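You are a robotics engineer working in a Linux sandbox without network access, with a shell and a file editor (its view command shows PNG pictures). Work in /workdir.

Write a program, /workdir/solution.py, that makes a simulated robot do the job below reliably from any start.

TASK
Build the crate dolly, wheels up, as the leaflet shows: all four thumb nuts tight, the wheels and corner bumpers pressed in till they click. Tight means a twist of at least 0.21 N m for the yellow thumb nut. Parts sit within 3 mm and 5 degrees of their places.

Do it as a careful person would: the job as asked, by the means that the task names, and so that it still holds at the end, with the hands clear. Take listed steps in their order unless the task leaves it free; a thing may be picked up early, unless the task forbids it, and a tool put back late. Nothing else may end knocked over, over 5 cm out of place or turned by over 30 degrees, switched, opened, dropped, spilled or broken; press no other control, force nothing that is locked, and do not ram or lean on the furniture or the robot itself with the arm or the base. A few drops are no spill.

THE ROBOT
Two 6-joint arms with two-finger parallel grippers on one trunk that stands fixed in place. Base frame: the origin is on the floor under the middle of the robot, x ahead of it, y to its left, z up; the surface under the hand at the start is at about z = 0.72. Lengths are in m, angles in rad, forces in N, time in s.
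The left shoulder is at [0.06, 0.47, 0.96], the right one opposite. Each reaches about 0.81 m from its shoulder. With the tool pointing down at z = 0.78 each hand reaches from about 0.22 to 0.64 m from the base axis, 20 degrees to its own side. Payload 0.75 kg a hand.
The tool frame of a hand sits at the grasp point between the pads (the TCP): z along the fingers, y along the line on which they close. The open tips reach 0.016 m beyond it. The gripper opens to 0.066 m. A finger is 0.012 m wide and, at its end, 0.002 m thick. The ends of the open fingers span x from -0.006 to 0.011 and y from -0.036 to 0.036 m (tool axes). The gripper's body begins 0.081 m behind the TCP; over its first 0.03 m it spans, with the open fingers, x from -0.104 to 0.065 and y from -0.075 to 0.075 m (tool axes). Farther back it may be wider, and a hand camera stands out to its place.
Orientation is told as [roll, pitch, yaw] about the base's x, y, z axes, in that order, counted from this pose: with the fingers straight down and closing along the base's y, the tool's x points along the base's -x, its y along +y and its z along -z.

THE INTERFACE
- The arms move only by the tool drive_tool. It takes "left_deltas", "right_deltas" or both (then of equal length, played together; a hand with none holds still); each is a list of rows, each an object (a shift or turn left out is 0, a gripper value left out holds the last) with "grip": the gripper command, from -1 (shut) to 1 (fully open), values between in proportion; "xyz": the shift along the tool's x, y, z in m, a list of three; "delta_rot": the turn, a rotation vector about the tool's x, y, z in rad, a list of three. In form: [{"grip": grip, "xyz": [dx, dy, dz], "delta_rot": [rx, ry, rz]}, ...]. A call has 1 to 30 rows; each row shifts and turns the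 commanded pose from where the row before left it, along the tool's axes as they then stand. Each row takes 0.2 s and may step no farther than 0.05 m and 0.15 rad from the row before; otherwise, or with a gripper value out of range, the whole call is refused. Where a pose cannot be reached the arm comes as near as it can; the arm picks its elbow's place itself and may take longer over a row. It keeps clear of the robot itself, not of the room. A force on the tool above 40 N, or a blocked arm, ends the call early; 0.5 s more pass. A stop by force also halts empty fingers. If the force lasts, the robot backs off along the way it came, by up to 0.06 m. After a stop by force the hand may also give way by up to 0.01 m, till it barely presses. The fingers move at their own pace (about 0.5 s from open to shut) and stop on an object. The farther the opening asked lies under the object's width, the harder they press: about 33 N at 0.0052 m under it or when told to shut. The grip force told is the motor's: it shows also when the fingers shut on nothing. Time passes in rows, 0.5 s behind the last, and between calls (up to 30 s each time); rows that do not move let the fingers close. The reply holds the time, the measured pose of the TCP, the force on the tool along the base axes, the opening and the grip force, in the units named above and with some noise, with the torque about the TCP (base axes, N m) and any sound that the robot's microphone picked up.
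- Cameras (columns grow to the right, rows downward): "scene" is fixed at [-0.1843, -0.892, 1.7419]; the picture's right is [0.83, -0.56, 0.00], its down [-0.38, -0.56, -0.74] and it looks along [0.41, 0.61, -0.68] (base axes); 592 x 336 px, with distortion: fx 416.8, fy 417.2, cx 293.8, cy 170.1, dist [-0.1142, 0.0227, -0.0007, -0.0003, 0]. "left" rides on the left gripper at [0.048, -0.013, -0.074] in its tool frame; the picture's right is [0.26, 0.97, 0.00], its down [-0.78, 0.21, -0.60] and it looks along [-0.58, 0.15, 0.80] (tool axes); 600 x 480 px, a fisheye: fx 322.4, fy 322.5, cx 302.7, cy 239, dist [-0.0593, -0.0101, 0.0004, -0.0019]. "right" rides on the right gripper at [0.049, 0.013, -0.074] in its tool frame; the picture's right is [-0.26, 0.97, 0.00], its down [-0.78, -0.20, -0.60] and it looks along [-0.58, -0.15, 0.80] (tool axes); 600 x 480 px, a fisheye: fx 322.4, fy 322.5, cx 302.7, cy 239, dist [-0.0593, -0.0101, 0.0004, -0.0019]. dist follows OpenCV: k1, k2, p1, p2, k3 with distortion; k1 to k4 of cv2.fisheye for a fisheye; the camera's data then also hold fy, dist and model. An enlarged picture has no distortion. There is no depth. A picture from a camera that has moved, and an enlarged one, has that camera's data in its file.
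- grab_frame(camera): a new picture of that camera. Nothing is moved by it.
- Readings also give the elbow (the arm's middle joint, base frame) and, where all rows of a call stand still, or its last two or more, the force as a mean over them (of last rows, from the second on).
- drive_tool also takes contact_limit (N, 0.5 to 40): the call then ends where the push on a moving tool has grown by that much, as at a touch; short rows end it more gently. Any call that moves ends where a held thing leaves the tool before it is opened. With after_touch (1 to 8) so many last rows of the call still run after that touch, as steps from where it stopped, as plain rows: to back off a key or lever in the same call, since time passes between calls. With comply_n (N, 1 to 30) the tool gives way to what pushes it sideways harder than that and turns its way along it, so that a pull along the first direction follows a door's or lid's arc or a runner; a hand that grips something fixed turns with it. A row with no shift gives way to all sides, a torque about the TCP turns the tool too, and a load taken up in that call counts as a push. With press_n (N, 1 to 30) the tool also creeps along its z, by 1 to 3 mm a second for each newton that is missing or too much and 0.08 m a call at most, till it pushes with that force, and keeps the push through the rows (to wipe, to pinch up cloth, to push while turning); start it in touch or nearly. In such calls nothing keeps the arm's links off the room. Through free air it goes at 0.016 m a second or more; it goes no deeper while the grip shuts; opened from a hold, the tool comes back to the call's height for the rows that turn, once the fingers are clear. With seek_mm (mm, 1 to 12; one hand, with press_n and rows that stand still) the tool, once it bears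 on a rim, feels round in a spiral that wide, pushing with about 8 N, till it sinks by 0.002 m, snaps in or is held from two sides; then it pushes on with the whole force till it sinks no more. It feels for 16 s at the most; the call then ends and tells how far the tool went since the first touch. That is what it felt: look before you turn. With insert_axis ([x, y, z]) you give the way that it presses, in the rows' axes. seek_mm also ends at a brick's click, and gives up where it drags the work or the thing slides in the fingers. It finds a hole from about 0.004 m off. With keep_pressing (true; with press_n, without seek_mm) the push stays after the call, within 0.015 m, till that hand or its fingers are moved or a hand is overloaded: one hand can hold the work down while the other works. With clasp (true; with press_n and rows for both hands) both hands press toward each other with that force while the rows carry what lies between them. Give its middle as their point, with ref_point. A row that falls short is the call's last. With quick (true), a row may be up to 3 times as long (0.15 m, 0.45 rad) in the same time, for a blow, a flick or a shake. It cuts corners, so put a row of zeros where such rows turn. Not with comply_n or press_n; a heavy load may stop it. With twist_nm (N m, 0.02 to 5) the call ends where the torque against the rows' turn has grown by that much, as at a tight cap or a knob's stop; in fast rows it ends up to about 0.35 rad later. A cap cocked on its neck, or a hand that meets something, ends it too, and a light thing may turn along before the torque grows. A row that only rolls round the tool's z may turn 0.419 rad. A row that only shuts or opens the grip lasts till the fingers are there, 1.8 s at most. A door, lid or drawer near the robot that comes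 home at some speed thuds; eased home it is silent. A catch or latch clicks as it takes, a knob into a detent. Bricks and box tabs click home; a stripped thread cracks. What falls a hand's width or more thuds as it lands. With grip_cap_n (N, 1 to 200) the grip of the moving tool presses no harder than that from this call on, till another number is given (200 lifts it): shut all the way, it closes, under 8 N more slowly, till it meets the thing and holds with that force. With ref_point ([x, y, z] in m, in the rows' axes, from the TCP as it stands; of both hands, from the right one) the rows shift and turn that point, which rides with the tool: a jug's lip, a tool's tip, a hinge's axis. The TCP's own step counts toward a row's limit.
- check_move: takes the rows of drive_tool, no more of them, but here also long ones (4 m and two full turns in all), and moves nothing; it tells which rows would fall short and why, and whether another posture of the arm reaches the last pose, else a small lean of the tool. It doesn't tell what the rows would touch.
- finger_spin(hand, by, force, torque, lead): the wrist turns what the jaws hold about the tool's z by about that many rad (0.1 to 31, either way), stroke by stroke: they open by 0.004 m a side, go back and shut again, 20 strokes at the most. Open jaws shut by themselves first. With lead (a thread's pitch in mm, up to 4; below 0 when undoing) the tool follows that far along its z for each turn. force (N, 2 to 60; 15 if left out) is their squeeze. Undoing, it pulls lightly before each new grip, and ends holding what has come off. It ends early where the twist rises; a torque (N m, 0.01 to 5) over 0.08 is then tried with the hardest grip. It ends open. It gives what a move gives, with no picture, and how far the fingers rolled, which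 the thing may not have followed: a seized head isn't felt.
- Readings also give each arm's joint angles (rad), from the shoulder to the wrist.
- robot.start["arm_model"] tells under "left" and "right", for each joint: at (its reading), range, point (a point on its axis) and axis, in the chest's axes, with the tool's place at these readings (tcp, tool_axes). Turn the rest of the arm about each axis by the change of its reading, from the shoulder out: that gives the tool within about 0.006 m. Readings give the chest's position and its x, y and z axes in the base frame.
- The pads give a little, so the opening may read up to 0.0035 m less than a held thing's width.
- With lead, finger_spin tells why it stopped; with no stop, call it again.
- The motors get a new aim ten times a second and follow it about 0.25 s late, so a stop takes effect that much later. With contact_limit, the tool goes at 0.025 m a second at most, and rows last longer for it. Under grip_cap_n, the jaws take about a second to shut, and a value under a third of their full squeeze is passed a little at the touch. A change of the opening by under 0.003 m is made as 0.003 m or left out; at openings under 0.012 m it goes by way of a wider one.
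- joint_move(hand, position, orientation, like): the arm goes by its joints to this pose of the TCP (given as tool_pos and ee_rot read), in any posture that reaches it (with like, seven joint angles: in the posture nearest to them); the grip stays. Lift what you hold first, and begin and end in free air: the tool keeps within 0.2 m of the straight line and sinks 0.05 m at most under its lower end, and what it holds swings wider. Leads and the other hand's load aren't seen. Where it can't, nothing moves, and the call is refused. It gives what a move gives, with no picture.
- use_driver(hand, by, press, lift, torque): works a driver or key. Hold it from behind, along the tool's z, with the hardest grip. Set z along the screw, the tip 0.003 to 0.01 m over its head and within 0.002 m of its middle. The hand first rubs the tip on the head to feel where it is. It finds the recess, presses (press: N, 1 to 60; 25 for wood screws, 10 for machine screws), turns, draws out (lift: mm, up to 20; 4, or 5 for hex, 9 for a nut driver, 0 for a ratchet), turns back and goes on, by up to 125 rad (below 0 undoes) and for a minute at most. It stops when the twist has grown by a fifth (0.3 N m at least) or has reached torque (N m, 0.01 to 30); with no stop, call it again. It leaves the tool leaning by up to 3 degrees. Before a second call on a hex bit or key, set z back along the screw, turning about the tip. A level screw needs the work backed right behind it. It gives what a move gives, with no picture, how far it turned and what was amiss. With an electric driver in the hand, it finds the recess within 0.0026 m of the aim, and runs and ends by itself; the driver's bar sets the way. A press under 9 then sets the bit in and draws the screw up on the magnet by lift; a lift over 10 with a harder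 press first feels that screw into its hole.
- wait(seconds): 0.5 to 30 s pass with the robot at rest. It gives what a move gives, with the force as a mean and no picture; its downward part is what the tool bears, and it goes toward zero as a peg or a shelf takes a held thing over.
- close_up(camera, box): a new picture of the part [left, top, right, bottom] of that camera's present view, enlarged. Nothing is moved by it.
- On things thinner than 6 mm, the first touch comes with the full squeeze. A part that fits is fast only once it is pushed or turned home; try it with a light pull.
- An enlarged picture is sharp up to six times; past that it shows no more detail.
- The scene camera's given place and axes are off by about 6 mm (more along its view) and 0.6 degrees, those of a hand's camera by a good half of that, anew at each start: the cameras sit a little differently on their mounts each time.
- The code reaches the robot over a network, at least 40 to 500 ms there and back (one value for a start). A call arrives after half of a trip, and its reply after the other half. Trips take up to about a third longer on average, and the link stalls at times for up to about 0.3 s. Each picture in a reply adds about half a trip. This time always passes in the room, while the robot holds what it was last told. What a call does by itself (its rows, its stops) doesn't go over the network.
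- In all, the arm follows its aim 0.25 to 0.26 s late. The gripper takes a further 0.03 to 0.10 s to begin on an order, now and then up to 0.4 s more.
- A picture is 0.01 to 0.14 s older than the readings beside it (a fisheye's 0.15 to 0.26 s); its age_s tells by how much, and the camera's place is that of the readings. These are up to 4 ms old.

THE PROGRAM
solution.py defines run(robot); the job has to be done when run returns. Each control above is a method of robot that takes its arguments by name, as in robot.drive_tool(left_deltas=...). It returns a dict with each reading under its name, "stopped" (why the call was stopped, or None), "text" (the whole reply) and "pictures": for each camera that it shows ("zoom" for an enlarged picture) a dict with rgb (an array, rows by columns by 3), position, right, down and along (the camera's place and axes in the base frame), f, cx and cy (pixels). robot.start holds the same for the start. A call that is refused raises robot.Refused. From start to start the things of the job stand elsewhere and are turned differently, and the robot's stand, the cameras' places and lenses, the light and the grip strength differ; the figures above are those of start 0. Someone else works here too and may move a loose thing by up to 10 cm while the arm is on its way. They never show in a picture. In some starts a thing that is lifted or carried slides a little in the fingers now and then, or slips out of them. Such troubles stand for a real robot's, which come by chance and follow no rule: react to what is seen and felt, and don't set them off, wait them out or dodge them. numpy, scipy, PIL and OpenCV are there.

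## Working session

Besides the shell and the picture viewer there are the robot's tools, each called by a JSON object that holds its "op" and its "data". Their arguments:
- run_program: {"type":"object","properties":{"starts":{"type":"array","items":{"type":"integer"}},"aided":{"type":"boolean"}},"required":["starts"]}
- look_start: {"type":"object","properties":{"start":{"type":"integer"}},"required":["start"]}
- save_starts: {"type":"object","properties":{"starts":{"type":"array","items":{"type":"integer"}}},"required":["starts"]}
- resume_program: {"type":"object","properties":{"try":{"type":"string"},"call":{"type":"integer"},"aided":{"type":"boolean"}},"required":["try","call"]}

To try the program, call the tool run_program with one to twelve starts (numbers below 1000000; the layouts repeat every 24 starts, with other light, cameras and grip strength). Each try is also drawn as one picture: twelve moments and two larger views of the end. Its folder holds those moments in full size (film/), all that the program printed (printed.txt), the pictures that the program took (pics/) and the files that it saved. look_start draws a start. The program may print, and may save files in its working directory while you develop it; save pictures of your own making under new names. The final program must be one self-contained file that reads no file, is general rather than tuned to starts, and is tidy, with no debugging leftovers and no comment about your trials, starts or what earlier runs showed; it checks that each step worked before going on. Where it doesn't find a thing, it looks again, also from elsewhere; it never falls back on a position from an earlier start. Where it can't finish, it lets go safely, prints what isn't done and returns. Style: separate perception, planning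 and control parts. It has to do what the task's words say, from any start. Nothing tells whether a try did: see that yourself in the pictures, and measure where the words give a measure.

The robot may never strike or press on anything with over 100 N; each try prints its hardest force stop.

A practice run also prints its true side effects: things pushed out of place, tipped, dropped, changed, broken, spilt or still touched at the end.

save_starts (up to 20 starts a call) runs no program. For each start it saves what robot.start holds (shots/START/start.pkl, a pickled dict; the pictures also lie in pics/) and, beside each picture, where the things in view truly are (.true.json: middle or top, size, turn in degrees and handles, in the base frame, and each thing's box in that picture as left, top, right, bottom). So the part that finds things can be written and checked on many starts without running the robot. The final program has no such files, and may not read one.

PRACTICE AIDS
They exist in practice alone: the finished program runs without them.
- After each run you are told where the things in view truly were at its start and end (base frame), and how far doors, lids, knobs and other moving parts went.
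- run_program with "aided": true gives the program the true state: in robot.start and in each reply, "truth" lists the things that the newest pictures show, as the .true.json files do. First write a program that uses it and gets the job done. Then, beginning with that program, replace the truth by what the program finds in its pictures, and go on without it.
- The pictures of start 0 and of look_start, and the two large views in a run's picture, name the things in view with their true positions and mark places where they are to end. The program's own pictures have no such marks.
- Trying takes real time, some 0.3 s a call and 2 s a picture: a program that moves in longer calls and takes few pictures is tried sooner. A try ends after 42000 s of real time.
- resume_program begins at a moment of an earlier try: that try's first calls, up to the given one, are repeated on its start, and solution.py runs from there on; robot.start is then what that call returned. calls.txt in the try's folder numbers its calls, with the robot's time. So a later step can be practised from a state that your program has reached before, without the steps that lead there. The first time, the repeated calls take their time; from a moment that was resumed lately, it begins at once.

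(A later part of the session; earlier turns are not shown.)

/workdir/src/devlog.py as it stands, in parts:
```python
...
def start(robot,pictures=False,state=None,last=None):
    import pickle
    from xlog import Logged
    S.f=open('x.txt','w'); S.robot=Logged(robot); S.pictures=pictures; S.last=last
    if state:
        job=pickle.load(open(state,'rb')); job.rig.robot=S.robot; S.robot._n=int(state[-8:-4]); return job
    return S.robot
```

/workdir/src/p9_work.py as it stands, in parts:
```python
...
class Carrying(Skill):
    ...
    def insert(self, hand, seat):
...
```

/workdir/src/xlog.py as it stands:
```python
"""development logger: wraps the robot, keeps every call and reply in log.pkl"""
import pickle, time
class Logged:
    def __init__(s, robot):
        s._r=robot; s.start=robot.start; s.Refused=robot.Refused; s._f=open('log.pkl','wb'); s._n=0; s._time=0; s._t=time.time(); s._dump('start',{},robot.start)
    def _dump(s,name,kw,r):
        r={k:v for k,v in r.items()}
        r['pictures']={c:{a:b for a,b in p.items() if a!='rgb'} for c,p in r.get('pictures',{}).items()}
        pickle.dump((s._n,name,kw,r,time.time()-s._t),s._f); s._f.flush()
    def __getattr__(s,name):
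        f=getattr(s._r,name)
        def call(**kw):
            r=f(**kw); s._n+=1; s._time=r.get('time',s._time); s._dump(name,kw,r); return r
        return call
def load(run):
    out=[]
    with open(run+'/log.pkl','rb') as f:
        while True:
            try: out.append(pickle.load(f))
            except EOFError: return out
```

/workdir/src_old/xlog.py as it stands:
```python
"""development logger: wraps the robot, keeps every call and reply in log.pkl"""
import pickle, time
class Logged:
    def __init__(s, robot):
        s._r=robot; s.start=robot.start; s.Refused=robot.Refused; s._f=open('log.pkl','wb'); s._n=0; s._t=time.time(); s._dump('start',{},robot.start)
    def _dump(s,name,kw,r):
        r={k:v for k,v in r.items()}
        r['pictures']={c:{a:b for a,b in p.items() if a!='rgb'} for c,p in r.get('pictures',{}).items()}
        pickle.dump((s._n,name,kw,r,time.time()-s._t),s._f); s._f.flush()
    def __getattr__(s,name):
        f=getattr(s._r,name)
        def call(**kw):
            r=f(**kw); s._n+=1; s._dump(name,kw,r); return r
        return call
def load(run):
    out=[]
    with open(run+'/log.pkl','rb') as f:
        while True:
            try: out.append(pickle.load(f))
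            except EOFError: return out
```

```bash
cd /workdir && cat > solution.py <<'EOF'
import sys
sys.path.insert(0, '/workdir/src')
import devlog, p10_job
def run(robot):
    p10_job.run(devlog.start(robot, pictures=True))
EOF
cat src/dev.py src/replay.py tmp/mont.py; ls runs; df -h /workdir | tail -1
```

```text
import json,glob,cv2,numpy as np,sys
from p0_base import *
from p1_shape import *
from p3_view import *
def rundir(r): return sorted(glob.glob(f'/workdir/runs/{r}*'))[0]
def picture(r,n,cam='*'):
    f=glob.glob(f'{rundir(r)}/pics/{n:03d}_{cam}.png')[0]
    p=json.load(open(f[:-4]+'.json')); p['rgb']=cv2.imread(f)[:,:,::-1].copy(); return p
def overlay(view,bodies,others=(),scale=1.0,box=None,gamma=0.75,spacing=3):
    im=(255*(view.rgb[:,:,::-1]/255.)**gamma).astype(np.uint8)
    x0,y0=(box[0],box[1]) if box else (0,0)
    if box: im=im[box[1]:box[3],box[0]:box[2]]
    im=cv2.resize(im,None,fx=scale,fy=scale,interpolation=cv2.INTER_CUBIC)
    if bodies:
        o=Outline(view,bodies,others,spacing=spacing)
        if len(o):
            off,st=o.edges_found(3); w=(st/(1+(off/1.05)**2)**2).max(1)
            for p,ww in zip(o.pixels,w):
                q=((p-(x0,y0)+0.5)*scale-0.5)*16
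                cv2.circle(im,(int(q[0]),int(q[1])),12,(0,255,0) if ww>0.3 else (0,0,255),-1,cv2.LINE_AA,4)
    return im
sys.path.insert(0,'/workdir/tmp')
from mont import montage
"""development: look at the pictures of a logged run again"""
import sys,time,pickle,glob,os,json
from p6_sight import *
from dev import overlay,montage
from xlog import load
cv2.setNumThreads(1)
np.set_printoptions(precision=1,suppress=True,linewidth=220)
class Fake: pass
def pic(f):
    p=json.load(open(f[:-4]+'.json')); p['rgb']=cv2.imread(f)[:,:,::-1].copy(); return p
def replay(run):
    d=glob.glob(f'/workdir/runs/{run}')[0]; log=load(d); fs=sorted(glob.glob(d+'/pics/*.png'))
    r=Fake(); r.start=log[0][3]
    for f in fs[:3]: r.start['pictures'][os.path.basename(f)[4:-4]]=pic(f)
    rig=Rig(r); w=World(rig.belief); s=Sight(rig,w)
    def frames():
        k=3
        for n,name,kw,rep,t in log[1:]:
            if name in('grab_frame','close_up'):
                f=fs[k]; k+=1
                if kw['camera']!='scene' and name=='grab_frame': yield n,rig.hands[kw['camera']],pic(f)
            elif 'left_width' in rep: rig.read(rep)
    return r,rig,w,s,frames()
def begin(r,rig,w,s):
    vs=[s.take(rig.hands[c],r.start['pictures'][c]) for c in SIDES]
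    sc,D=find_deck(vs+[View(r.start['pictures']['scene'])])
    rig.belief.place('deck',D,[.015,.015,.0003,.001,.001,.04]); rig.belief.place('mat',D@inverse(DECK_HOME),[.003,.003,.0003,.0005,.0005,.005])
    C=rig.belief.covariance; a,b=rig.belief.slots['deck'],rig.belief.slots['mat']
    T=np.diag([1,1,0,0,0,1.])@C[a,a]; C[b,b]+=T; C[a,b]=C[b,a]=T
    for y in (-.172,.172): w.parts.append(Part('brace','mat',pose((BLOCK_X,y,BLOCK_HEIGHT))))
    return vs
import sys,cv2,glob,numpy as np,os
def montage(fs,out,cols=4,size=400,labels=None):
    ims=[]
    for k,f in enumerate(fs):
        i=cv2.imread(f) if isinstance(f,str) else f
        s=size/max(i.shape[:2]); i=cv2.resize(i,None,fx=s,fy=s,interpolation=cv2.INTER_AREA if s<1 else cv2.INTER_CUBIC)
        o=np.zeros((size,size,3),np.uint8); o[:i.shape[0],:i.shape[1]]=i[:size,:size]
        lab=labels[k] if labels else (os.path.basename(f)[:-4] if isinstance(f,str) else str(k))
        cv2.putText(o,lab,(3,14),0,0.5,(0,255,0),1); ims.append(o)
    while len(ims)%cols: ims.append(np.zeros_like(ims[0]))
    cv2.imwrite(out,np.vstack([np.hstack(ims[i:i+cols]) for i in range(0,len(ims),cols)]))
if __name__=='__main__':
    run=glob.glob(f'/workdir/runs/{sys.argv[1]}*')[0]
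    ns=[]
    for a in sys.argv[4:]:
        ns+= list(range(int(a.split('-')[0]),int(a.split('-')[1])+1)) if '-' in a else [int(a)]
    fs=[f for n in ns for f in sorted(glob.glob(f'{run}/pics/{n:03d}_*.png'))]
    montage(fs,'/workdir/tmp/a.png',int(sys.argv[2]),int(sys.argv[3]))
002_start1
004_start0
005_start0
006_start0
007_start0
008_start0
009_start0
009_start10
009_start22
009_start5
010_start0
010_start1
010_start2
010_start3
011_start0
011_start2
011_start20
011_start9
012_start0
012_start11
012_start2
012_start9
013_start0
014_start0
015_start0
016_start0
016_start14
016_start19
017_start24
017_start25
017_start26
017_start27
017_start28
017_start29
017_start30
017_start31
017_start32
017_start33
017_start34
017_start35
/dev/vda        252G  2.0G   80G   3% /
```

```bash
cd /workdir && cat > solution.py <<'EOF'
import sys
sys.path.insert(0, '/workdir/src')
import devlog, p10_job
def run(robot):
    try:
        p10_job.run(devlog.start(robot, pictures=True, last=lambda job: job.troubles >= 5))
    except SystemExit:
        print('stopped early')
EOF
```

```text
(no output)
```

{"op": "run_program", "data": {"starts": [0,1,3]}}

```text
start 0: the program ran to its end; ended at 1761 s after 939 calls; force stops 0; side effects: none; picture: runs/018_start0/film.png
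truly, at the start (base frame, m): dolly brace middle [0.307, 0.142, 0.74], turned -90.0 degrees; dolly brace middle [0.307, -0.202, 0.74], turned -90.0 degrees; wheel fork middle [0.415, 0.228, 0.747], turned -90.0 degrees; wheel fork middle [0.542, 0.228, 0.747], turned -90.0 degrees; wheel fork middle [0.415, -0.288, 0.747], turned -90.0 degrees; wheel fork middle [0.542, -0.288, 0.747], turned -90.0 degrees; yellow thumb nut middle [0.249, 0.135, 0.728], turned 79.0 degrees; dolly wheel middle [0.541, 0.473, 0.739], turned 72.0 degrees; corner bumper middle [0.436, 0.355, 0.736], turned -78.0 degrees; yellow thumb nut middle [0.456, 0.426, 0.728], turned 94.0 degrees; dolly wheel middle [0.61, 0.34, 0.745], turned -20.0 degrees; corner bumper middle [0.547, 0.363, 0.736], turned -90.0 degrees; yellow thumb nut middle [0.377, -0.355, 0.734], turned -90.0 degrees; dolly wheel middle [0.457, -0.358, 0.751], turned -90.0 degrees; corner bumper middle [0.395, -0.44, 0.736], turned 124.0 degrees; yellow thumb nut middle [0.295, -0.425, 0.734], turned 109.0 degrees
truly, at the end (base frame, m): dolly brace middle [0.459, 0.003, 0.748], turned -90.0 degrees; dolly brace middle [0.326, 0.003, 0.752], turned -90.0 degrees; wheel fork middle [0.328, 0.111, 0.777], turned -180.0 degrees; wheel fork middle [0.46, 0.11, 0.773], turned -180.0 degrees; wheel fork middle [0.459, -0.103, 0.773], turned 0.0 degrees; wheel fork middle [0.327, -0.102, 0.777], turned 0.0 degrees; yellow thumb nut middle [0.327, 0.076, 0.767], turned 81.0 degrees; dolly wheel middle [0.541, 0.473, 0.739], turned 72.0 degrees; corner bumper middle [0.437, 0.355, 0.736], turned -78.0 degrees; yellow thumb nut middle [0.459, 0.076, 0.763], turned 73.0 degrees; dolly wheel middle [0.46, 0.139, 0.786], turned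 180.0 degrees; corner bumper middle [0.548, 0.363, 0.736], turned -90.0 degrees; yellow thumb nut middle [0.327, -0.068, 0.767], turned 25.0 degrees; dolly wheel middle [0.46, -0.131, 0.786], turned 1.0 degrees; corner bumper middle [0.395, -0.44, 0.736], turned 124.0 degrees; yellow thumb nut middle [0.459, -0.068, 0.763], turned -119.0 degrees
stopped early

start 1: the program crashed; ended at 1702 s after 878 calls; force stops 2, the hardest at 41 N; side effects: dolly wheel3 is still touched; picture: runs/018_start1/film.png
truly, at the start (base frame, m): dolly brace middle [0.307, 0.092, 0.74], turned -90.0 degrees; dolly brace middle [0.307, -0.252, 0.74], turned -90.0 degrees; wheel fork middle [0.416, 0.178, 0.747], turned -90.0 degrees; wheel fork middle [0.543, 0.178, 0.747], turned -90.0 degrees; wheel fork middle [0.415, -0.338, 0.747], turned -90.0 degrees; wheel fork middle [0.542, -0.338, 0.747], turned -90.0 degrees; yellow thumb nut middle [0.401, 0.243, 0.734], turned 26.0 degrees; dolly wheel middle [0.57, 0.423, 0.739], turned 91.0 degrees; corner bumper middle [0.337, 0.352, 0.734], turned -52.0 degrees; yellow thumb nut middle [0.318, 0.298, 0.734], turned 89.0 degrees; dolly wheel middle [0.606, 0.255, 0.745], turned -88.0 degrees; corner bumper middle [0.547, 0.313, 0.736], turned -90.0 degrees; yellow thumb nut middle [0.377, -0.405, 0.734], turned -90.0 degrees; dolly wheel middle [0.457, -0.408, 0.751], turned -90.0 degrees; corner bumper middle [0.603, -0.524, 0.73], turned -42.0 degrees; yellow thumb nut middle [0.545, -0.529, 0.728], turned 175.0 degrees
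truly, at the end (base frame, m): dolly brace middle [0.439, -0.033, 0.748], turned -97.0 degrees; dolly brace middle [0.307, -0.017, 0.753], turned -96.0 degrees; wheel fork middle [0.32, 0.088, 0.777], turned 174.0 degrees; wheel fork middle [0.452, 0.073, 0.773], turned 173.0 degrees; wheel fork middle [0.427, -0.138, 0.774], turned -7.0 degrees; wheel fork middle [0.296, -0.124, 0.778], turned -6.0 degrees; yellow thumb nut middle [0.316, 0.053, 0.767], turned -117.0 degrees; dolly wheel middle [0.57, 0.423, 0.739], turned 91.0 degrees; corner bumper middle [0.338, 0.354, 0.734], turned -51.0 degrees; yellow thumb nut middle [0.447, 0.038, 0.763], turned -46.0 degrees; dolly wheel middle [0.456, 0.101, 0.786], turned 173.0 degrees; corner bumper middle [0.548, 0.313, 0.736], turned -90.0 degrees; yellow thumb nut middle [0.3, -0.09, 0.768], turned 175.0 degrees; dolly wheel middle [0.424, -0.167, 0.787], turned -7.0 degrees; corner bumper middle [0.603, -0.524, 0.73], turned -42.0 degrees; yellow thumb nut middle [0.431, -0.105, 0.764], turned -60.0 degrees
Traceback (most recent call last):
  File "solution.py", line 6, in run
    p10_job.run(devlog.start(robot, pictures=True, last=lambda job: job.troubles >= 5))
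    ~~~~~~~~~~~^^^^^^^^^^^^^^^^^^^^^^^^^^^^^^^^^^^^^^^^^^^^^^^^^^^^^^^^^^^^^^^^^^^^^^^^
  File "/workdir/src/p10_job.py", line 151, in run
    job.build()
    ~~~~~~~~~^^
  File "/workdir/src/p10_job.py", line 91, in build
    self.skill_for(step).run(step)
    ~~~~~~~~~~~~~~~~~~~~~~~~^^^^^^
  File "/workdir/src/p9_work.py", line 71, in run
    self.insert(step.hand, step.seat)
    ~~~~~~~~~~~^^^^^^^^^^^^^^^^^^^^^^
  File "/workdir/src/p9_work.py", line 152, in insert
    self.lower(hand, goal, seat, entry, rest)
    ~~~~~~~~~~^^^^^^^^^^^^^^^^^^^^^^^^^^^^^^^
  File "/workdir/src/p9_work.py", line 176, in lower
    hand.seek(-self.world.deck[:3, 2])
    ~~~~~~~~~^^^^^^^^^^^^^^^^^^^^^^^^^
  File "/workdir/src/p5_hand.py", line 118, in seek
    self.jump(self.q)
    ~~~~~~~~~^^^^^^^^
  File "/workdir/src/p5_hand.py", line 148, in jump
    reply = self.rig.robot.joint_move(hand=self.side, position=command[:3, 3].tolist(),
  File "/workdir/src/xlog.py", line 13, in call
    r=f(**kw); s._n+=1; s._time=r.get('time',s._time); s._dump(name,kw,r); return r
Refused: it found no way there; nothing moved

start 3: the program did not end by itself; ended at 11876 s after 8342 calls; force stops 0; side effects: none; picture: runs/018_start3/film.png
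truly, at the start (base frame, m): dolly brace middle [0.357, 0.192, 0.74], turned -90.0 degrees; dolly brace middle [0.357, -0.152, 0.74], turned -90.0 degrees; wheel fork middle [0.465, 0.32, 0.747], turned 17.0 degrees; wheel fork middle [0.593, 0.278, 0.747], turned -90.0 degrees; wheel fork middle [0.465, -0.238, 0.747], turned -90.0 degrees; wheel fork middle [0.632, -0.248, 0.747], turned -80.0 degrees; yellow thumb nut middle [0.548, 0.519, 0.728], turned 76.0 degrees; dolly wheel middle [0.464, 0.417, 0.745], turned 83.0 degrees; corner bumper middle [0.467, 0.498, 0.73], turned -68.0 degrees; yellow thumb nut middle [0.523, 0.428, 0.734], turned 78.0 degrees; dolly wheel middle [0.595, 0.358, 0.745], turned 167.0 degrees; corner bumper middle [0.597, 0.413, 0.736], turned -90.0 degrees; yellow thumb nut middle [0.427, -0.305, 0.734], turned -90.0 degrees; dolly wheel middle [0.507, -0.308, 0.751], turned -90.0 degrees; corner bumper middle [0.413, -0.392, 0.736], turned -114.0 degrees; yellow thumb nut middle [0.671, -0.387, 0.731], turned -89.0 degrees
truly, at the end (base frame, m): dolly brace middle [0.465, 0.023, 0.746], turned 90.0 degrees; dolly brace middle [0.52, -0.064, 0.751], turned -89.0 degrees; wheel fork middle [0.466, 0.321, 0.747], turned 17.0 degrees; wheel fork middle [0.594, 0.279, 0.747], turned -90.0 degrees; wheel fork middle [0.587, -0.254, 0.747], turned -90.0 degrees; wheel fork middle [0.586, -0.362, 0.747], turned -90.0 degrees; yellow thumb nut middle [0.548, 0.519, 0.728], turned 76.0 degrees; dolly wheel middle [0.596, 0.359, 0.745], turned 167.0 degrees; yellow thumb nut middle [0.429, -0.304, 0.734], turned -90.0 degrees; dolly wheel middle [0.509, -0.307, 0.751], turned -90.0 degrees; corner bumper middle [0.415, -0.391,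 0.736], turned -114.0 degrees; yellow thumb nut middle [0.679, -0.387, 0.728], turned -89.0 degrees; dolly wheel middle [0.679, -0.314, 0.739], turned 6.0 degrees; corner bumper middle [0.485, -0.417, 0.73], turned -66.0 degrees; barcode reader clear key middle [0.366, 0.638, 0.763], slid to -0.0 (shut 0.0, open 0.002); barcode reader power key middle [0.38, 0.662, 0.763], slid to -0.0 (shut 0.0, open 0.002)
truly, parts that move: barcode reader clear key slides from 0 (shut) to 2 (open) mm: -0 at the start, -0 to -0 on the way, -0 at the end; barcode reader power key slides from 0 (shut) to 2 (open) mm: -0 at the start, -0 to -0 on the way, -0 at the end
```

```bash
cd /workdir && wc -l runs/018_*/x.txt && grep -E "STEP|TROUBLE|SEARCH|FORGET|CHECKPOINT|LOAD NOT|SEEK" runs/018_start0/x.txt | cut -c1-150
```

```text
   800 runs/018_start0/x.txt
   793 runs/018_start1/x.txt
  7373 runs/018_start3/x.txt
  8966 total
34 CHECKPOINT t=72 cpu=15
34 STEP carry right brace [-133.9 -172.4    8.3] grip 0 cost 1.7 to near
65 CHECKPOINT t=116 cpu=18
65 STEP carry right brace [-134.4  172.2    9.7] grip 8 cost 3.8 to far
97 CHECKPOINT t=158 cpu=21
97 STEP carry right fork [ -54.7 -258.2    0.6] grip 1 cost 1.6 to far right
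123 CHECKPOINT t=195 cpu=23
123 STEP carry left fork [ 73.1 258.6  -0.6] grip 2 cost 2.4 to far left
153 CHECKPOINT t=240 cpu=26
153 STEP carry left fork [-54.6 258.4   0. ] grip 0 cost 2.5 to near left
183 CHECKPOINT t=281 cpu=30
183 STEP carry right fork [  72.6 -258.4    0. ] grip 0 cost 2.7 to near right
214 CHECKPOINT t=326 cpu=33
214 STEP carry left nut [-192.2  166.6   -7.4] grip 0 cost 1.0 to near left
241   SEEK 10.99 [  7.4 -10.2  -0.6]
256 CHECKPOINT t=400 cpu=37
256 STEP fasten left nut near left cost 0.0
348 CHECKPOINT t=604 cpu=42
348 STEP carry right nut [ -65.1 -324.7   -1. ] grip 1 cost 1.2 to near right
371   SEEK 3.14 [2.6 3.1 2.3]
376 CHECKPOINT t=658 cpu=44
376 STEP fasten right nut near right cost 0.0
462 CHECKPOINT t=852 cpu=49
462 STEP Shift(station=(-0.05, 0.022))
493 CHECKPOINT t=904 cpu=52
493 STEP carry left nut [ 14.1 457.9  -8.1] grip 0 cost 0.0 to far left
522 CHECKPOINT t=945 cpu=55
522 STEP fasten left nut far left cost 0.0
611 CHECKPOINT t=1142 cpu=60
611 STEP carry right nut [-145.9 -394.8   -1.9] grip 7 cost 0.4 to far right
641 CHECKPOINT t=1193 cpu=62
641 STEP fasten right nut far right cost 0.0
735 CHECKPOINT t=1401 cpu=69
735 STEP carry right wheel [  15.3 -328.7   24.7] grip 0 cost 0.0 to far right
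760   SEEK -11.83 [3.7 3.5 2.8]
766 CHECKPOINT t=1449 cpu=73
766 STEP carry left wheel [168.1 370.2  19. ] grip 10 cost 8.4 to far left
795 CHECKPOINT t=1498 cpu=76
795 STEP fasten left wheel far left cost 0.0
808 CHECKPOINT t=1517 cpu=77
808 STEP carry right wheel [ 139.7 -322.9   20.4] grip 29 cost 9.2 to near right
835   SEEK 20.93 [-1.3 -2.8  3.7]
847   SEEK 9.53 [ 0.5 -1.1  1. ]
859   SEEK 3.79 [ 0.6 -0.6  2.1]
861 TROUBLE the near right wheel does not go on
861 CHECKPOINT t=1628 cpu=85
872 CHECKPOINT t=1647 cpu=87
872 STEP carry left wheel [-31.3  33.4  32. ] grip 3 cost 4.2 to near left
877 TROUBLE the wheel is no longer there
877 CHECKPOINT t=1654 cpu=88
877 SEARCH wheel 0
892 CHECKPOINT t=1689 cpu=94
892 STEP carry right wheel [-29.1  68.1  22.2] grip 6 cost 7.1 to near right
908 TROUBLE the fingers did not close on the wheel
908 CHECKPOINT t=1711 cpu=96
908 STEP carry right wheel [-28.4  69.   22.5] grip 32 cost 7.6 to near right
924 TROUBLE the fingers did not close on the wheel
924 CHECKPOINT t=1739 cpu=98
924 STEP carry right wheel [-28.5  70.1  21.4] grip 33 cost 7.6 to near right
939 TROUBLE the fingers did not close on the wheel
939 CHECKPOINT t=1761 cpu=100
```

View /workdir/runs/018_start0/film.png

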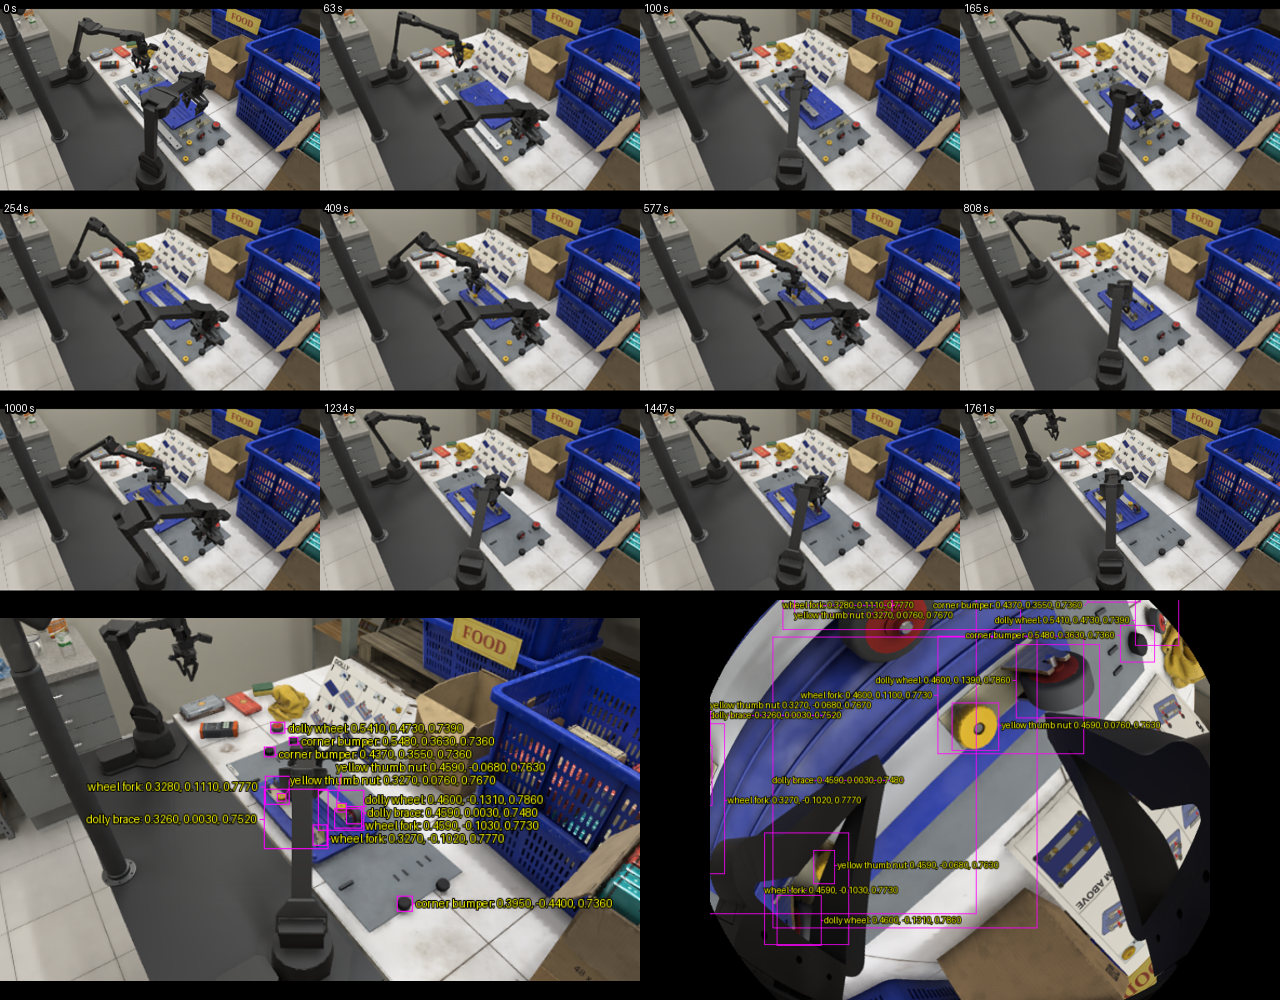

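```bash
cd /workdir; python3 - <<'EOF'
import sys
sys.path.insert(0,'src')
from xlog import load
for s in (0,1):
    L=load(f'runs/018_start{s}'); print(s,len(L),L[-1][4],L[-1][3].get('time'))
EOF
grep -E "STEP|TROUBLE|SEARCH|FORGET|LOAD NOT|SEEK" runs/018_start3/x.txt | cut -c1-170 | head -40; grep -E "STEP|TROUBLE|SEARCH|FORGET|LOAD NOT|SEEK" runs/018_start1/x.txt | cut -c1-150
```

```text
0 940 4734.712300777435 1761.2
1 878 4525.521980524063 1702.0
34 STEP carry left brace [-135.6  172.3   10.3] grip 2 cost 2.8 to near
60   SEEK -18.98 [ 1.  -0.3  1.7]
66 STEP carry right brace [-135.1 -172.3    9.5] grip 2 cost 2.3 to ('deck', array([-12., -90.,   4.]))
90 STEP carry right fork [ 111.2 -274.     2.2] grip 1 cost 0.4 to ('mat', array([  60., -385.,    0.]))
110 STEP carry right fork [ -55.2 -258.5    0.4] grip 0 cost 1.2 to ('mat', array([  60., -275.,    0.]))
128 STEP carry right fork [  66.5 -277.9   -0.3] grip 0 cost 1.2 to ('mat', array([  60., -275.,    0.]))
149 STEP carry right fork [  59.3 -275.7    0. ] grip 0 cost 1.2 to ('mat', array([  60., -275.,    0.]))
169 STEP carry right fork [  61.8 -274.8    0.3] grip 0 cost 1.2 to ('mat', array([  60., -275.,    0.]))
191 STEP carry right fork [  63.8 -272.3    0.3] grip 0 cost 1.2 to ('mat', array([  60., -275.,    0.]))
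210 STEP carry right fork [  59.3 -276.5    0.2] grip 0 cost 1.2 to ('mat', array([  60., -275.,    0.]))
229 STEP carry right fork [  63.4 -273.8    0.2] grip 0 cost 1.2 to ('mat', array([  60., -275.,    0.]))
247 STEP carry right fork [  61.6 -275.     0.1] grip 0 cost 1.2 to ('mat', array([  60., -275.,    0.]))
267 STEP carry right fork [  60.9 -274.3    0.5] grip 0 cost 1.2 to ('mat', array([  60., -275.,    0.]))
288 STEP carry right fork [  56.5 -275.6    0.1] grip 0 cost 1.2 to ('mat', array([  60., -275.,    0.]))
305 STEP carry right fork [  58.6 -275.7    0.5] grip 0 cost 1.2 to ('mat', array([  60., -275.,    0.]))
324 STEP carry right fork [  59.6 -273.9    0.2] grip 0 cost 1.2 to ('mat', array([  60., -275.,    0.]))
343 STEP carry right fork [  60.1 -275.1   -0.4] grip 0 cost 1.2 to ('mat', array([  60., -275.,    0.]))
365 STEP carry right fork [  60.4 -276.1    0.3] grip 0 cost 1.2 to ('mat', array([  60., -275.,    0.]))
385 STEP carry right fork [  59.2 -277.5    0.3] grip 0 cost 1.2 to ('mat', array([  60., -275.,    0.]))
404 STEP carry right fork [  59.4 -272.4    0. ] grip 0 cost 1.2 to ('mat', array([  60., -275.,    0.]))
423 STEP carry right fork [  60.8 -274.9    0.3] grip 0 cost 1.2 to ('mat', array([  60., -275.,    0.]))
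443 STEP carry right fork [  59.8 -274.8    0.3] grip 0 cost 1.2 to ('mat', array([  60., -275.,    0.]))
460 STEP carry right fork [  58.6 -275.     0.3] grip 0 cost 1.2 to ('mat', array([  60., -275.,    0.]))
481 STEP carry right fork [  60.4 -274.9    0.4] grip 0 cost 1.2 to ('mat', array([  60., -275.,    0.]))
500 STEP carry right fork [  60.  -275.5    0.3] grip 0 cost 1.2 to ('mat', array([  60., -275.,    0.]))
524 STEP carry right fork [  61.7 -273.4    0.3] grip 0 cost 1.2 to ('mat', array([  60., -275.,    0.]))
545 STEP carry right fork [  60.7 -274.     0.1] grip 0 cost 1.2 to ('mat', array([  60., -275.,    0.]))
565 STEP carry right fork [  60.2 -276.4    0.5] grip 0 cost 1.2 to ('mat', array([  60., -275.,    0.]))
586 STEP carry right fork [  61.9 -274.     0.4] grip 0 cost 1.2 to ('mat', array([  60., -275.,    0.]))
607 STEP carry right fork [  62.3 -274.2    0.4] grip 0 cost 1.2 to ('mat', array([  60., -275.,    0.]))
627 STEP carry right fork [  61.4 -273.5    0.5] grip 0 cost 1.2 to ('mat', array([  60., -275.,    0.]))
647 STEP carry right fork [  60.1 -274.1    0.3] grip 0 cost 1.2 to ('mat', array([  60., -275.,    0.]))
667 STEP carry right fork [  58.4 -275.7    0.3] grip 0 cost 1.2 to ('mat', array([  60., -275.,    0.]))
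687 STEP carry right fork [  61.3 -274.3    0.3] grip 0 cost 1.2 to ('mat', array([  60., -275.,    0.]))
705 STEP carry right fork [  59.8 -276.4    0.2] grip 0 cost 1.2 to ('mat', array([  60., -275.,    0.]))
726 STEP carry right fork [  60.1 -273.3    0.3] grip 0 cost 1.2 to ('mat', array([  60., -275.,    0.]))
749 STEP carry right fork [  64.7 -273.     0.3] grip 0 cost 1.2 to ('mat', array([  60., -275.,    0.]))
769 STEP carry right fork [  62.5 -273.1    0.3] grip 0 cost 1.2 to ('mat', array([  60., -275.,    0.]))
786 STEP carry right fork [  59.1 -275.8   -0. ] grip 0 cost 1.2 to ('mat', array([  60., -275.,    0.]))
805 STEP carry right fork [  60.  -274.4    0.5] grip 0 cost 1.2 to ('mat', array([  60., -275.,    0.]))
34 STEP carry right brace [-133.8 -172.2    9.7] grip 0 cost 1.5 to near
62 STEP carry right brace [-134.4  172.3    9.5] grip 3 cost 1.7 to far
91 STEP carry right fork [ -54.4 -258.5    1. ] grip 0 cost 0.9 to far right
116 STEP carry left fork [-54.9 257.9   0.5] grip 0 cost 1.4 to near left
147 STEP carry right fork [  73.1 -258.6   -0. ] grip 0 cost 2.4 to near right
171   SEEK 6.87 [ 9.1  5.7 -1.3]
188 STEP carry left fork [ 71.4 257.8   1. ] grip 3 cost 3.8 to far left
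213   SEEK -4.12 [-6.   3.6 -1.4]
216   SEEK 3.80 [-14.4  10.8   1. ]
221 STEP carry right nut [ 103.3 -449.1   -6.7] grip 1 cost 0.1 to far right
249 STEP fasten right nut far right cost 0.5
332 STEP carry left nut [-40.5 323.5  -1. ] grip 1 cost 1.2 to near left
361 STEP fasten right nut near left cost 0.6
455 STEP carry right nut [ -64.5 -325.5   -1. ] grip 1 cost 1.2 to near right
480   SEEK 1.22 [-2.1 -2.3  1.3]
485 STEP fasten right nut near right cost 0.0
492 TROUBLE stopped in row 2 (right hand): the force on the tool passed its limit at 40 N (the readings are from after the stop); the commanded pose i
492 STEP fasten right nut near right cost 1.0
588 STEP Shift(station=(-0.05, 0.055))
617 STEP carry left nut [-122.8  378.1   -1.8] grip 7 cost 0.3 to far left
642 STEP fasten left nut far left cost 0.9
723 TROUBLE the far left nut does not run home
723 STEP fasten left nut far left cost 2.1
739 STEP carry right wheel [  16.1 -328.7   24.3] grip 0 cost 0.0 to far right
762 TROUBLE stopped in row 11 (right hand): the force on the tool passed its limit at 41 N (the readings are from after the stop); the commanded pose 
773 STEP carry right wheel [-13.  -60.4  24.6] grip 37 cost 1.0 to far right
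794   SEEK -3.91 [-3.3 -1.6  3.9]
800 STEP fasten right wheel far right cost 0.0
810 STEP carry left wheel [164.2 335.6  17.7] grip 10 cost 8.9 to far left
839 STEP fasten left wheel far left cost 0.0
850 STEP carry right wheel [ 104.  -315.2   20.7] grip 28 cost 9.2 to near right
```

```bash
cd /workdir && sed -n 1,135p runs/018_start0/x.txt | cut -c1-170
```

```text
1 go left 17 [305.  500.  955.7] lean 0 q [ 1.3 -3.1 22.5 -0.2 11.9  1.3] miss [-0.9  1.1 -0.  17.  11.  -4.9]
2 go right 9 [ 438.1 -175.6  877.2] lean 0 q [ 6.6  5.1 14.3 -0.1 11.9  3.3] miss [-1.7 -0.3 -8.1 -5.2 15.1 -1. ]
3 calibrate right 0.89 [ 4.3  1.5 -1.1  1.9  3.1 -5.2]
3   anchor deck 0.65 496 [ 2.9  4.1  0.  -8.2 -5.5 73.5] 
3   anchor mat 0.55 101 [ 0.4 -1.8 -0.2  0.  -0.8  0.1] 
3 ADMIT fork 0.48 [ 386.  -288.1  726. ] tilt 0
3 ADMIT nut 0.49 [ 375.  -355.7  725.9] tilt 0
3 ADMIT wheel 0.77 [ 455.6 -359.6  750.7] tilt 89
4 go right 7 [ 296.4 -159.2  878.3] lean 0 q [ 9.3  2.5 18.6 -0.2 10.2  4.5] miss [-1.9 -0.1 -4.7 -5.7 13.5 -3.5]
5   anchor deck 0.66 631 [ 0.5 -1.2  1.   6.   1.7  5.5] 
5   anchor mat 0.77 211 [-1.2  0.4 -0.   0.9  2.1 -0.8] 
5   refit brace 0.66 274 [  1.   -0.3  -1.7 -10.3 -17.4  -4.3]
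5 ADMIT nut 0.75 [ 377.4 -355.2  725.7] tilt 1
5 ADMIT bumper 0.78 [ 392.3 -435.6  728.8] tilt 4
6 go right 9 [ 291.5 -352.6  878.3] lean 0 q [ 4.9 -1.2 23.5 -0.1  9.   2.3] miss [-1.4 -3.  -2.1 -2.3  7.   0.1]
7   anchor deck 0.78 97 [ 0.1 -0.1 -0.6 -1.8  3.9  1.6] 
7   anchor mat 0.72 268 [ 0.2 -0.8  0.3 -3.  -2.3  1. ] 
7   refit fork 0.48 160 [ 0.2 -0.5  0.1 -4.6  6.1  7.3]
7   refit nut 0.73 46 [ 1.1  0.4 -0.8 -1.4  3.4 -0.7]
7 ADMIT fork 0.48 [ 386.5 -288.8  726.2] tilt 0
7 ADMIT nut 0.69 [ 295.4 -426.4  724.7] tilt 0
8 go right 10 [ 286.8 -539.7  878.3] lean 0 q [-2.9 -2.  24.4  0.1  8.9 -2.1] miss [  0.7  -4.2  -0.1 -13.2   7.3  -3.8]
9   anchor mat 0.68 100 [-2.2 -2.9 -0.8 -5.9  7.  -1.4] 
9   refit nut 0.65 45 [ 0.1  1.6 -0.5 -1.9  1.1 -0.2]
9 ADMIT bumper 0.72 [ 519.  -453.8  727.3] tilt 14
10 go right 8 [ 447.1 -541.3  878.3] lean 0 q [-1.8  2.8 18.3 -0.  10.3 -1.3] miss [-1.   1.  -0.6 -7.3  4.4  0.7]
11   anchor mat 0.71 71 [-0.8  0.3 -1.3 -0.1  3.8 -1.2] 
11   refit wheel 0.65 72 [ -0.1  -0.6   0.1 -23.9  -0.8  14.8]
12 go right 9 [ 430.2 -350.   878.3] lean 0 q [ 3.2  2.6 18.5 -0.1 10.3  1.4] miss [-1.   0.1 -1.3  2.2 -0.3  0.2]
13   anchor deck 0.77 128 [ 0.3  0.6 -0.9  1.2  0.5  1.6] 
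13   anchor mat 0.73 145 [ 0.8 -0.1 -0.8 -2.4 -1.5 -0.1] 
13   refit wheel 0.62 79 [ 0.3  0.8  0.1 -0.8  0.5  0.7]
13   refit nut 0.78 54 [-1.7  0.8  0.2  3.9 -3.6  0.3]
13   refit bumper 0.82 46 [ 2.  -3.2 -1.9 -1.5 -5.2  0.2]
13   refit fork 0.54 173 [ 0.3  0.5  0.4  2.8  3.5 -1.7]
13 ADMIT fork 0.44 [ 511.8 -290.5  725.5] tilt 1
13 ADMIT fork 0.44 [ 511.4 -290.7  726. ] tilt 1
13 ADMIT wheel 0.70 [ 579.  -355.9  745.1] tilt 0
14 go right 9 [ 579.5 -348.5  878.3] lean 0 q [ 2.3  7.2 10.7 -0.1 13.4  0.9] miss [-1.6  3.1 -0.3  0.5  1.5 -0.6]
15   anchor deck 0.66 97 [-2.1 -0.7 -0.6  0.5 -3.  -9.3] 
15   anchor mat 0.80 112 [ 0.2  0.5  0.3 -0.8 -1.9  2.4] 
15   refit bumper 0.78 43 [ 2.2 -0.1 -1.8  9.6  6.6  9.7]
15   refit wheel 0.79 149 [-0.6  0.5  1.3 -1.6  2.4  1.8]
16 go right 9 [ 587.3 -542.   878.3] lean 0 q [-1.3  7.1 11.  -0.1 13.3 -0.9] miss [ 1.1  0.4  1.6 -4.7 -0.6  7.8]
17   anchor mat 0.86 69 [-0.3  0.  -0.4 -0.9  1.6  0.3] 
18 go right 13 [ 305.  -500.   955.7] lean 0 q [-1.1 -2.9 22.3 -0.1 12.  -1.4] miss [-1.9  0.7  0.5  1.   0.   1.3]
19 go left 16 [433.9 112.  877.8] lean 0 q [-7.7  6.4 12.   0.  12.9 -3.8] miss [-1.4  2.2 -8.4 11.4 14.8  2.5]
20 calibrate left 0.82 [-0.6 -0.5  0.1  0.8  1.9  3.3]
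20   anchor deck 0.67 568 [ -1.   -1.6  -0.6   4.4 -27.3  -3.9] 
20   anchor mat 0.63 112 [ 0.4  0.4  0.5 -0.2 -0.6 -1.8] 
20 ADMIT fork 0.48 [382.6 227.3 726.4] tilt 0
20 ADMIT bumper 0.80 [542.5 362.7 726.4] tilt 0
20 ADMIT bumper 0.69 [431.1 353.8 727.1] tilt 0
21 go left 7 [302.4  94.  877.7] lean 0 q [-10.1   4.1  16.    0.3  11.1  -5.1] miss [-0.3  0.1 -8.5  4.5 11.   3.3]
22   anchor deck 0.64 619 [ 1.  -0.5  0.4 -3.4  0.9 -3. ] 
22   anchor mat 0.81 239 [-0.6 -0.6  0.8 -0.9  0.8  1.9] 
22   refit brace 0.70 285 [  0.5   0.2  -0.3   3.  -16.8   2.1]
22 ADMIT nut 0.73 [244.2 134.9 719.3] tilt 0
23 go left 9 [298.3 289.8 877.7] lean 0 q [-6.6  0.  22.1  0.1  9.1 -3.2] miss [-0.1  2.4 -2.   7.8  0.1  4.4]
24   anchor deck 0.71 120 [-0.1 -0.2 -0.5  2.8  2.4 -3.8] 
24   anchor mat 0.75 296 [ 0.2 -0.   0.6  0.6  0.3  1.2] 
24   refit fork 0.43 172 [  0.2   0.6  -0.6  -6.4   4.6 -18.9]
24   refit nut 0.66 43 [ 0.5  0.9 -0.7  4.1  2.2 -0.2]
25 go left 9 [292.6 480.3 877.7] lean 0 q [ 0.3 -1.9 24.4  0.1  8.8  0.6] miss [ 1.1  2.2  2.3 10.9 -3.4  2.8]
26   anchor mat 0.72 118 [-0.7  1.5 -0.9  5.4  3.5 -3.7] 
26 ADMIT nut 0.49 [449.3 426.6 719. ] tilt 1
26 ADMIT wheel 0.71 [535.1 474.2 738.3] tilt 0
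27 go left 8 [447.3 480.2 877.7] lean 0 q [ 0.2  2.6 18.7  0.1 10.1  0.4] miss [ 1.8  0.   0.4 11.6 -1.2  2.3]
28   anchor mat 0.61 96 [ 0.1 -0.4 -0.8  1.6  0.4 -2.1] 
28   refit bumper 0.87 45 [ 0.9  0.9 -1.7 -1.1  0.5 -1.7]
28   refit nut 0.75 52 [ 0.  -0.1 -0.4  1.4  1.1 -1.1]
28   refit wheel 0.74 124 [  0.1  -0.2  -0.9   0.4 -15.2   3.8]
29 go left 9 [431.1 287.3 877.7] lean 0 q [-4.7  3.3 17.4  0.3 10.5 -2.2] miss [-2.6 -0.5 -2.1 -0.6  9.8  2.4]
30   anchor deck 0.71 147 [ 0.1 -1.1 -1.1  0.5 -1.4 -2.8] 
30   anchor mat 0.76 198 [ 0.4  0.3 -0.2  1.2 -0.3  2.4] 
30   refit fork 0.43 173 [ 0.2 -0.4  0.2  0.1 -0.8  6.8]
30   refit bumper 0.98 50 [-0.5  0.5 -0.6  0.4 -0.8  0.2]
30   refit nut 0.72 47 [-0.5  2.2 -0.5 -6.2  4.2  1.3]
30 ADMIT fork 0.44 [508.8 229.3 725.5] tilt 1
30 ADMIT fork 0.45 [508.8 229.3 725.6] tilt 1
30 ADMIT wheel 0.79 [604.2 342.3 744.8] tilt 1
31 go left 11 [580.  285.6 877.7] lean 0 q [-3.6  8.1  9.2  0.3 14.  -1.8] miss [ -0.8   2.6  -0.6   1.1   3.3 -10.4]
32   anchor deck 0.62 112 [-0.8  0.2  0.2 -1.8 -4.9  6.7] 
32   anchor mat 0.76 136 [-0.1 -0.4 -0.1 -1.6  0.1 -1.4] 
32   refit bumper 0.90 45 [ 0.   0.1 -0.9  0.5 -2.2 -0.5]
32   refit wheel 0.72 144 [-0.9 -1.1  0.4  8.7 -2.3  2.7]
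33 go left 13 [587.3 480.2 877.7] lean 0 q [ 0.1  7.1 11.2  0.1 13.1  0.1] miss [ -0.    0.5   1.4  12.   -4.3 -10.5]
34   anchor mat 0.66 83 [ 0.3 -0.2 -0.1  1.5 -0.8 -1.7] 
34   refit bumper 0.95 39 [ 0.1 -0.2 -0.6 -1.5 -1.5  1. ]
34   refit wheel 0.72 147 [-1.6 -0.   1.3  6.   7.6  3. ]
34   refit wheel 0.66 126 [-0.   0.3 -1.  -1.8 11.8 -5.4]
34 CHECKPOINT t=72 cpu=15
34 STEP carry right brace [-133.9 -172.4    8.3] grip 0 cost 1.7 to near
36 go left 13 [305.  500.  955.7] lean 0 q [ 1.2 -2.9 22.4  0.2 11.8  1.3] miss [ 1.3 -1.8  4.   3.9 -3.6  4.5]
37 go right 14 [ 302.9 -197.1  796.5] lean 1 q [ 8.6  3.7 20.3 -0.6  7.4 -7. ] miss [-1.4  1.   0.1  8.   7.7 -3.8]
38   anchor deck 0.68 400 [ 1.3  1.4 -0.2  8.6 -3.9  5. ] 
38   anchor mat 0.83 139 [-0.7 -0.5 -0.2 -1.6  2.8 -2.1] 
38   refit brace 0.93 243 [-0.8  0.3  1.9  0.8  1.7  3.6]
40   anchor deck 0.65 348 [ 0.3  0.7 -0.3  1.4  0.   2.2] 
40   anchor mat 0.87 118 [-0.4 -0.5 -0.3 -1.5  2.2 -1.3] 
40   refit brace 0.92 257 [ 0.   0.  -0.2  3.   4.1  0.7]
46   at grip [-0.2  0.2  0.3 -1.   3.2  0.1]
47   gripped 39.50 33.40
49 go right 13 [411.  -25.1 804. ] lean 0 q [ 9.   9.7  8.7 -0.1 13.  -6.9] miss [-0.6 -0.3  3.6  8.3 -4.9 -2.7]
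50   anchor deck 0.78 397 [ 0.3  0.9  1.2  0.2 -0.8 -2.5] 
50   anchor mat 0.87 70 [ 0.3 -0.6 -0.3 -1.5  0.2 -2. ] 
50   refit brace 0.92 224 [ 0.1 -0.5  0.1  2.7  2.  -2.3]
52   anchor deck 0.80 377 [-0.1  0.4 -0.1 -0.5  0.1  0.1] 
52   anchor mat 0.82 59 [ 0.3 -0.5 -0.1 -1.1  0.2 -1.7] 
52   refit brace 0.92 221 [ 0.  -0.2  0.3 -1.  -1.  -0. ]
56   lined up [-0.2  0.2  0.2  2.9 -2.   0.4]
57   lower 18.75 lag 0.52 [2.8 3.  1.8]
58   lower 11.50 lag 1.00 [ 0.  -0.9  0.7]
59   lower 4.25 lag 1.27 [-0.2  0.7  1.5]
60   lower -3.00 lag 3.73 [-0.2 -0.1  7.6]
61   anchor deck 0.65 569 [-0.6  2.   0.3 -2.1  0.2  0.1] 
61   anchor mat 0.68 40 [ 0.2 -0.4 -0.  -0.7  0.7 -1.9] 
61   refit brace 0.95 221 [ 0.  -0.6 -0.3 -3.9 -0.7 -0.2]
61   down [1.9 0.2 6.1] [-0.2 -0.1  7.6]
65   anchor deck 0.60 924 [-0.4  0.5 -0.6  0.7 -6.4 -4.1] 
65   anchor mat 0.82 92 [-0.1 -0.1  0.2 -0.   1.2 -2.6] 
65   refit brace 0.92 235 [-0.3 -2.1  0.5  4.2 -0.5  1.2]
65   verify brace near [2.1 0.5 4.4]
65 CHECKPOINT t=116 cpu=18
65 STEP carry right brace [-134.4  172.2    9.7] grip 8 cost 3.8 to far
67 go right 8 [301.4 116.2 800.5] lean 24 q [11.3  9.3 10.   2.1  8.3 -5.8] miss [ 0.9  2.  -2.3  1.6 -2.3  4. ]
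68   anchor deck 0.65 375 [ 0.7  1.  -0.3  3.2 -3.  -1. ] 
68   anchor mat 0.82 110 [-1.7  0.7  1.   1.2  4.6 -0.1] doubt 1
68   refit brace 0.85 205 [ 0.2  0.3  1.3 -1.5 -0.4 -1.4]
70   anchor deck 0.70 269 [ 1.3  0.3 -1.2  1.9 -6.6  1.4] 
70   anchor mat 0.82 98 [-1.7  0.6  0.4  0.9  5.  -1.1] doubt 1
70   refit brace 0.75 239 [ 0.   0.1  0.1 -2.5  0.3  0.2]
76   at grip [-0.3 -0.6 -2.   2.4  0.5  2. ]
77   gripped 39.50 32.90
79 go right 13 [543.  -53.7 810. ] lean 24 q [  6.1  10.9   6.7   3.6  11.6 -10.9] miss [ 0.4 -0.6  0.1 -4.8 -2.7  2.3]
```

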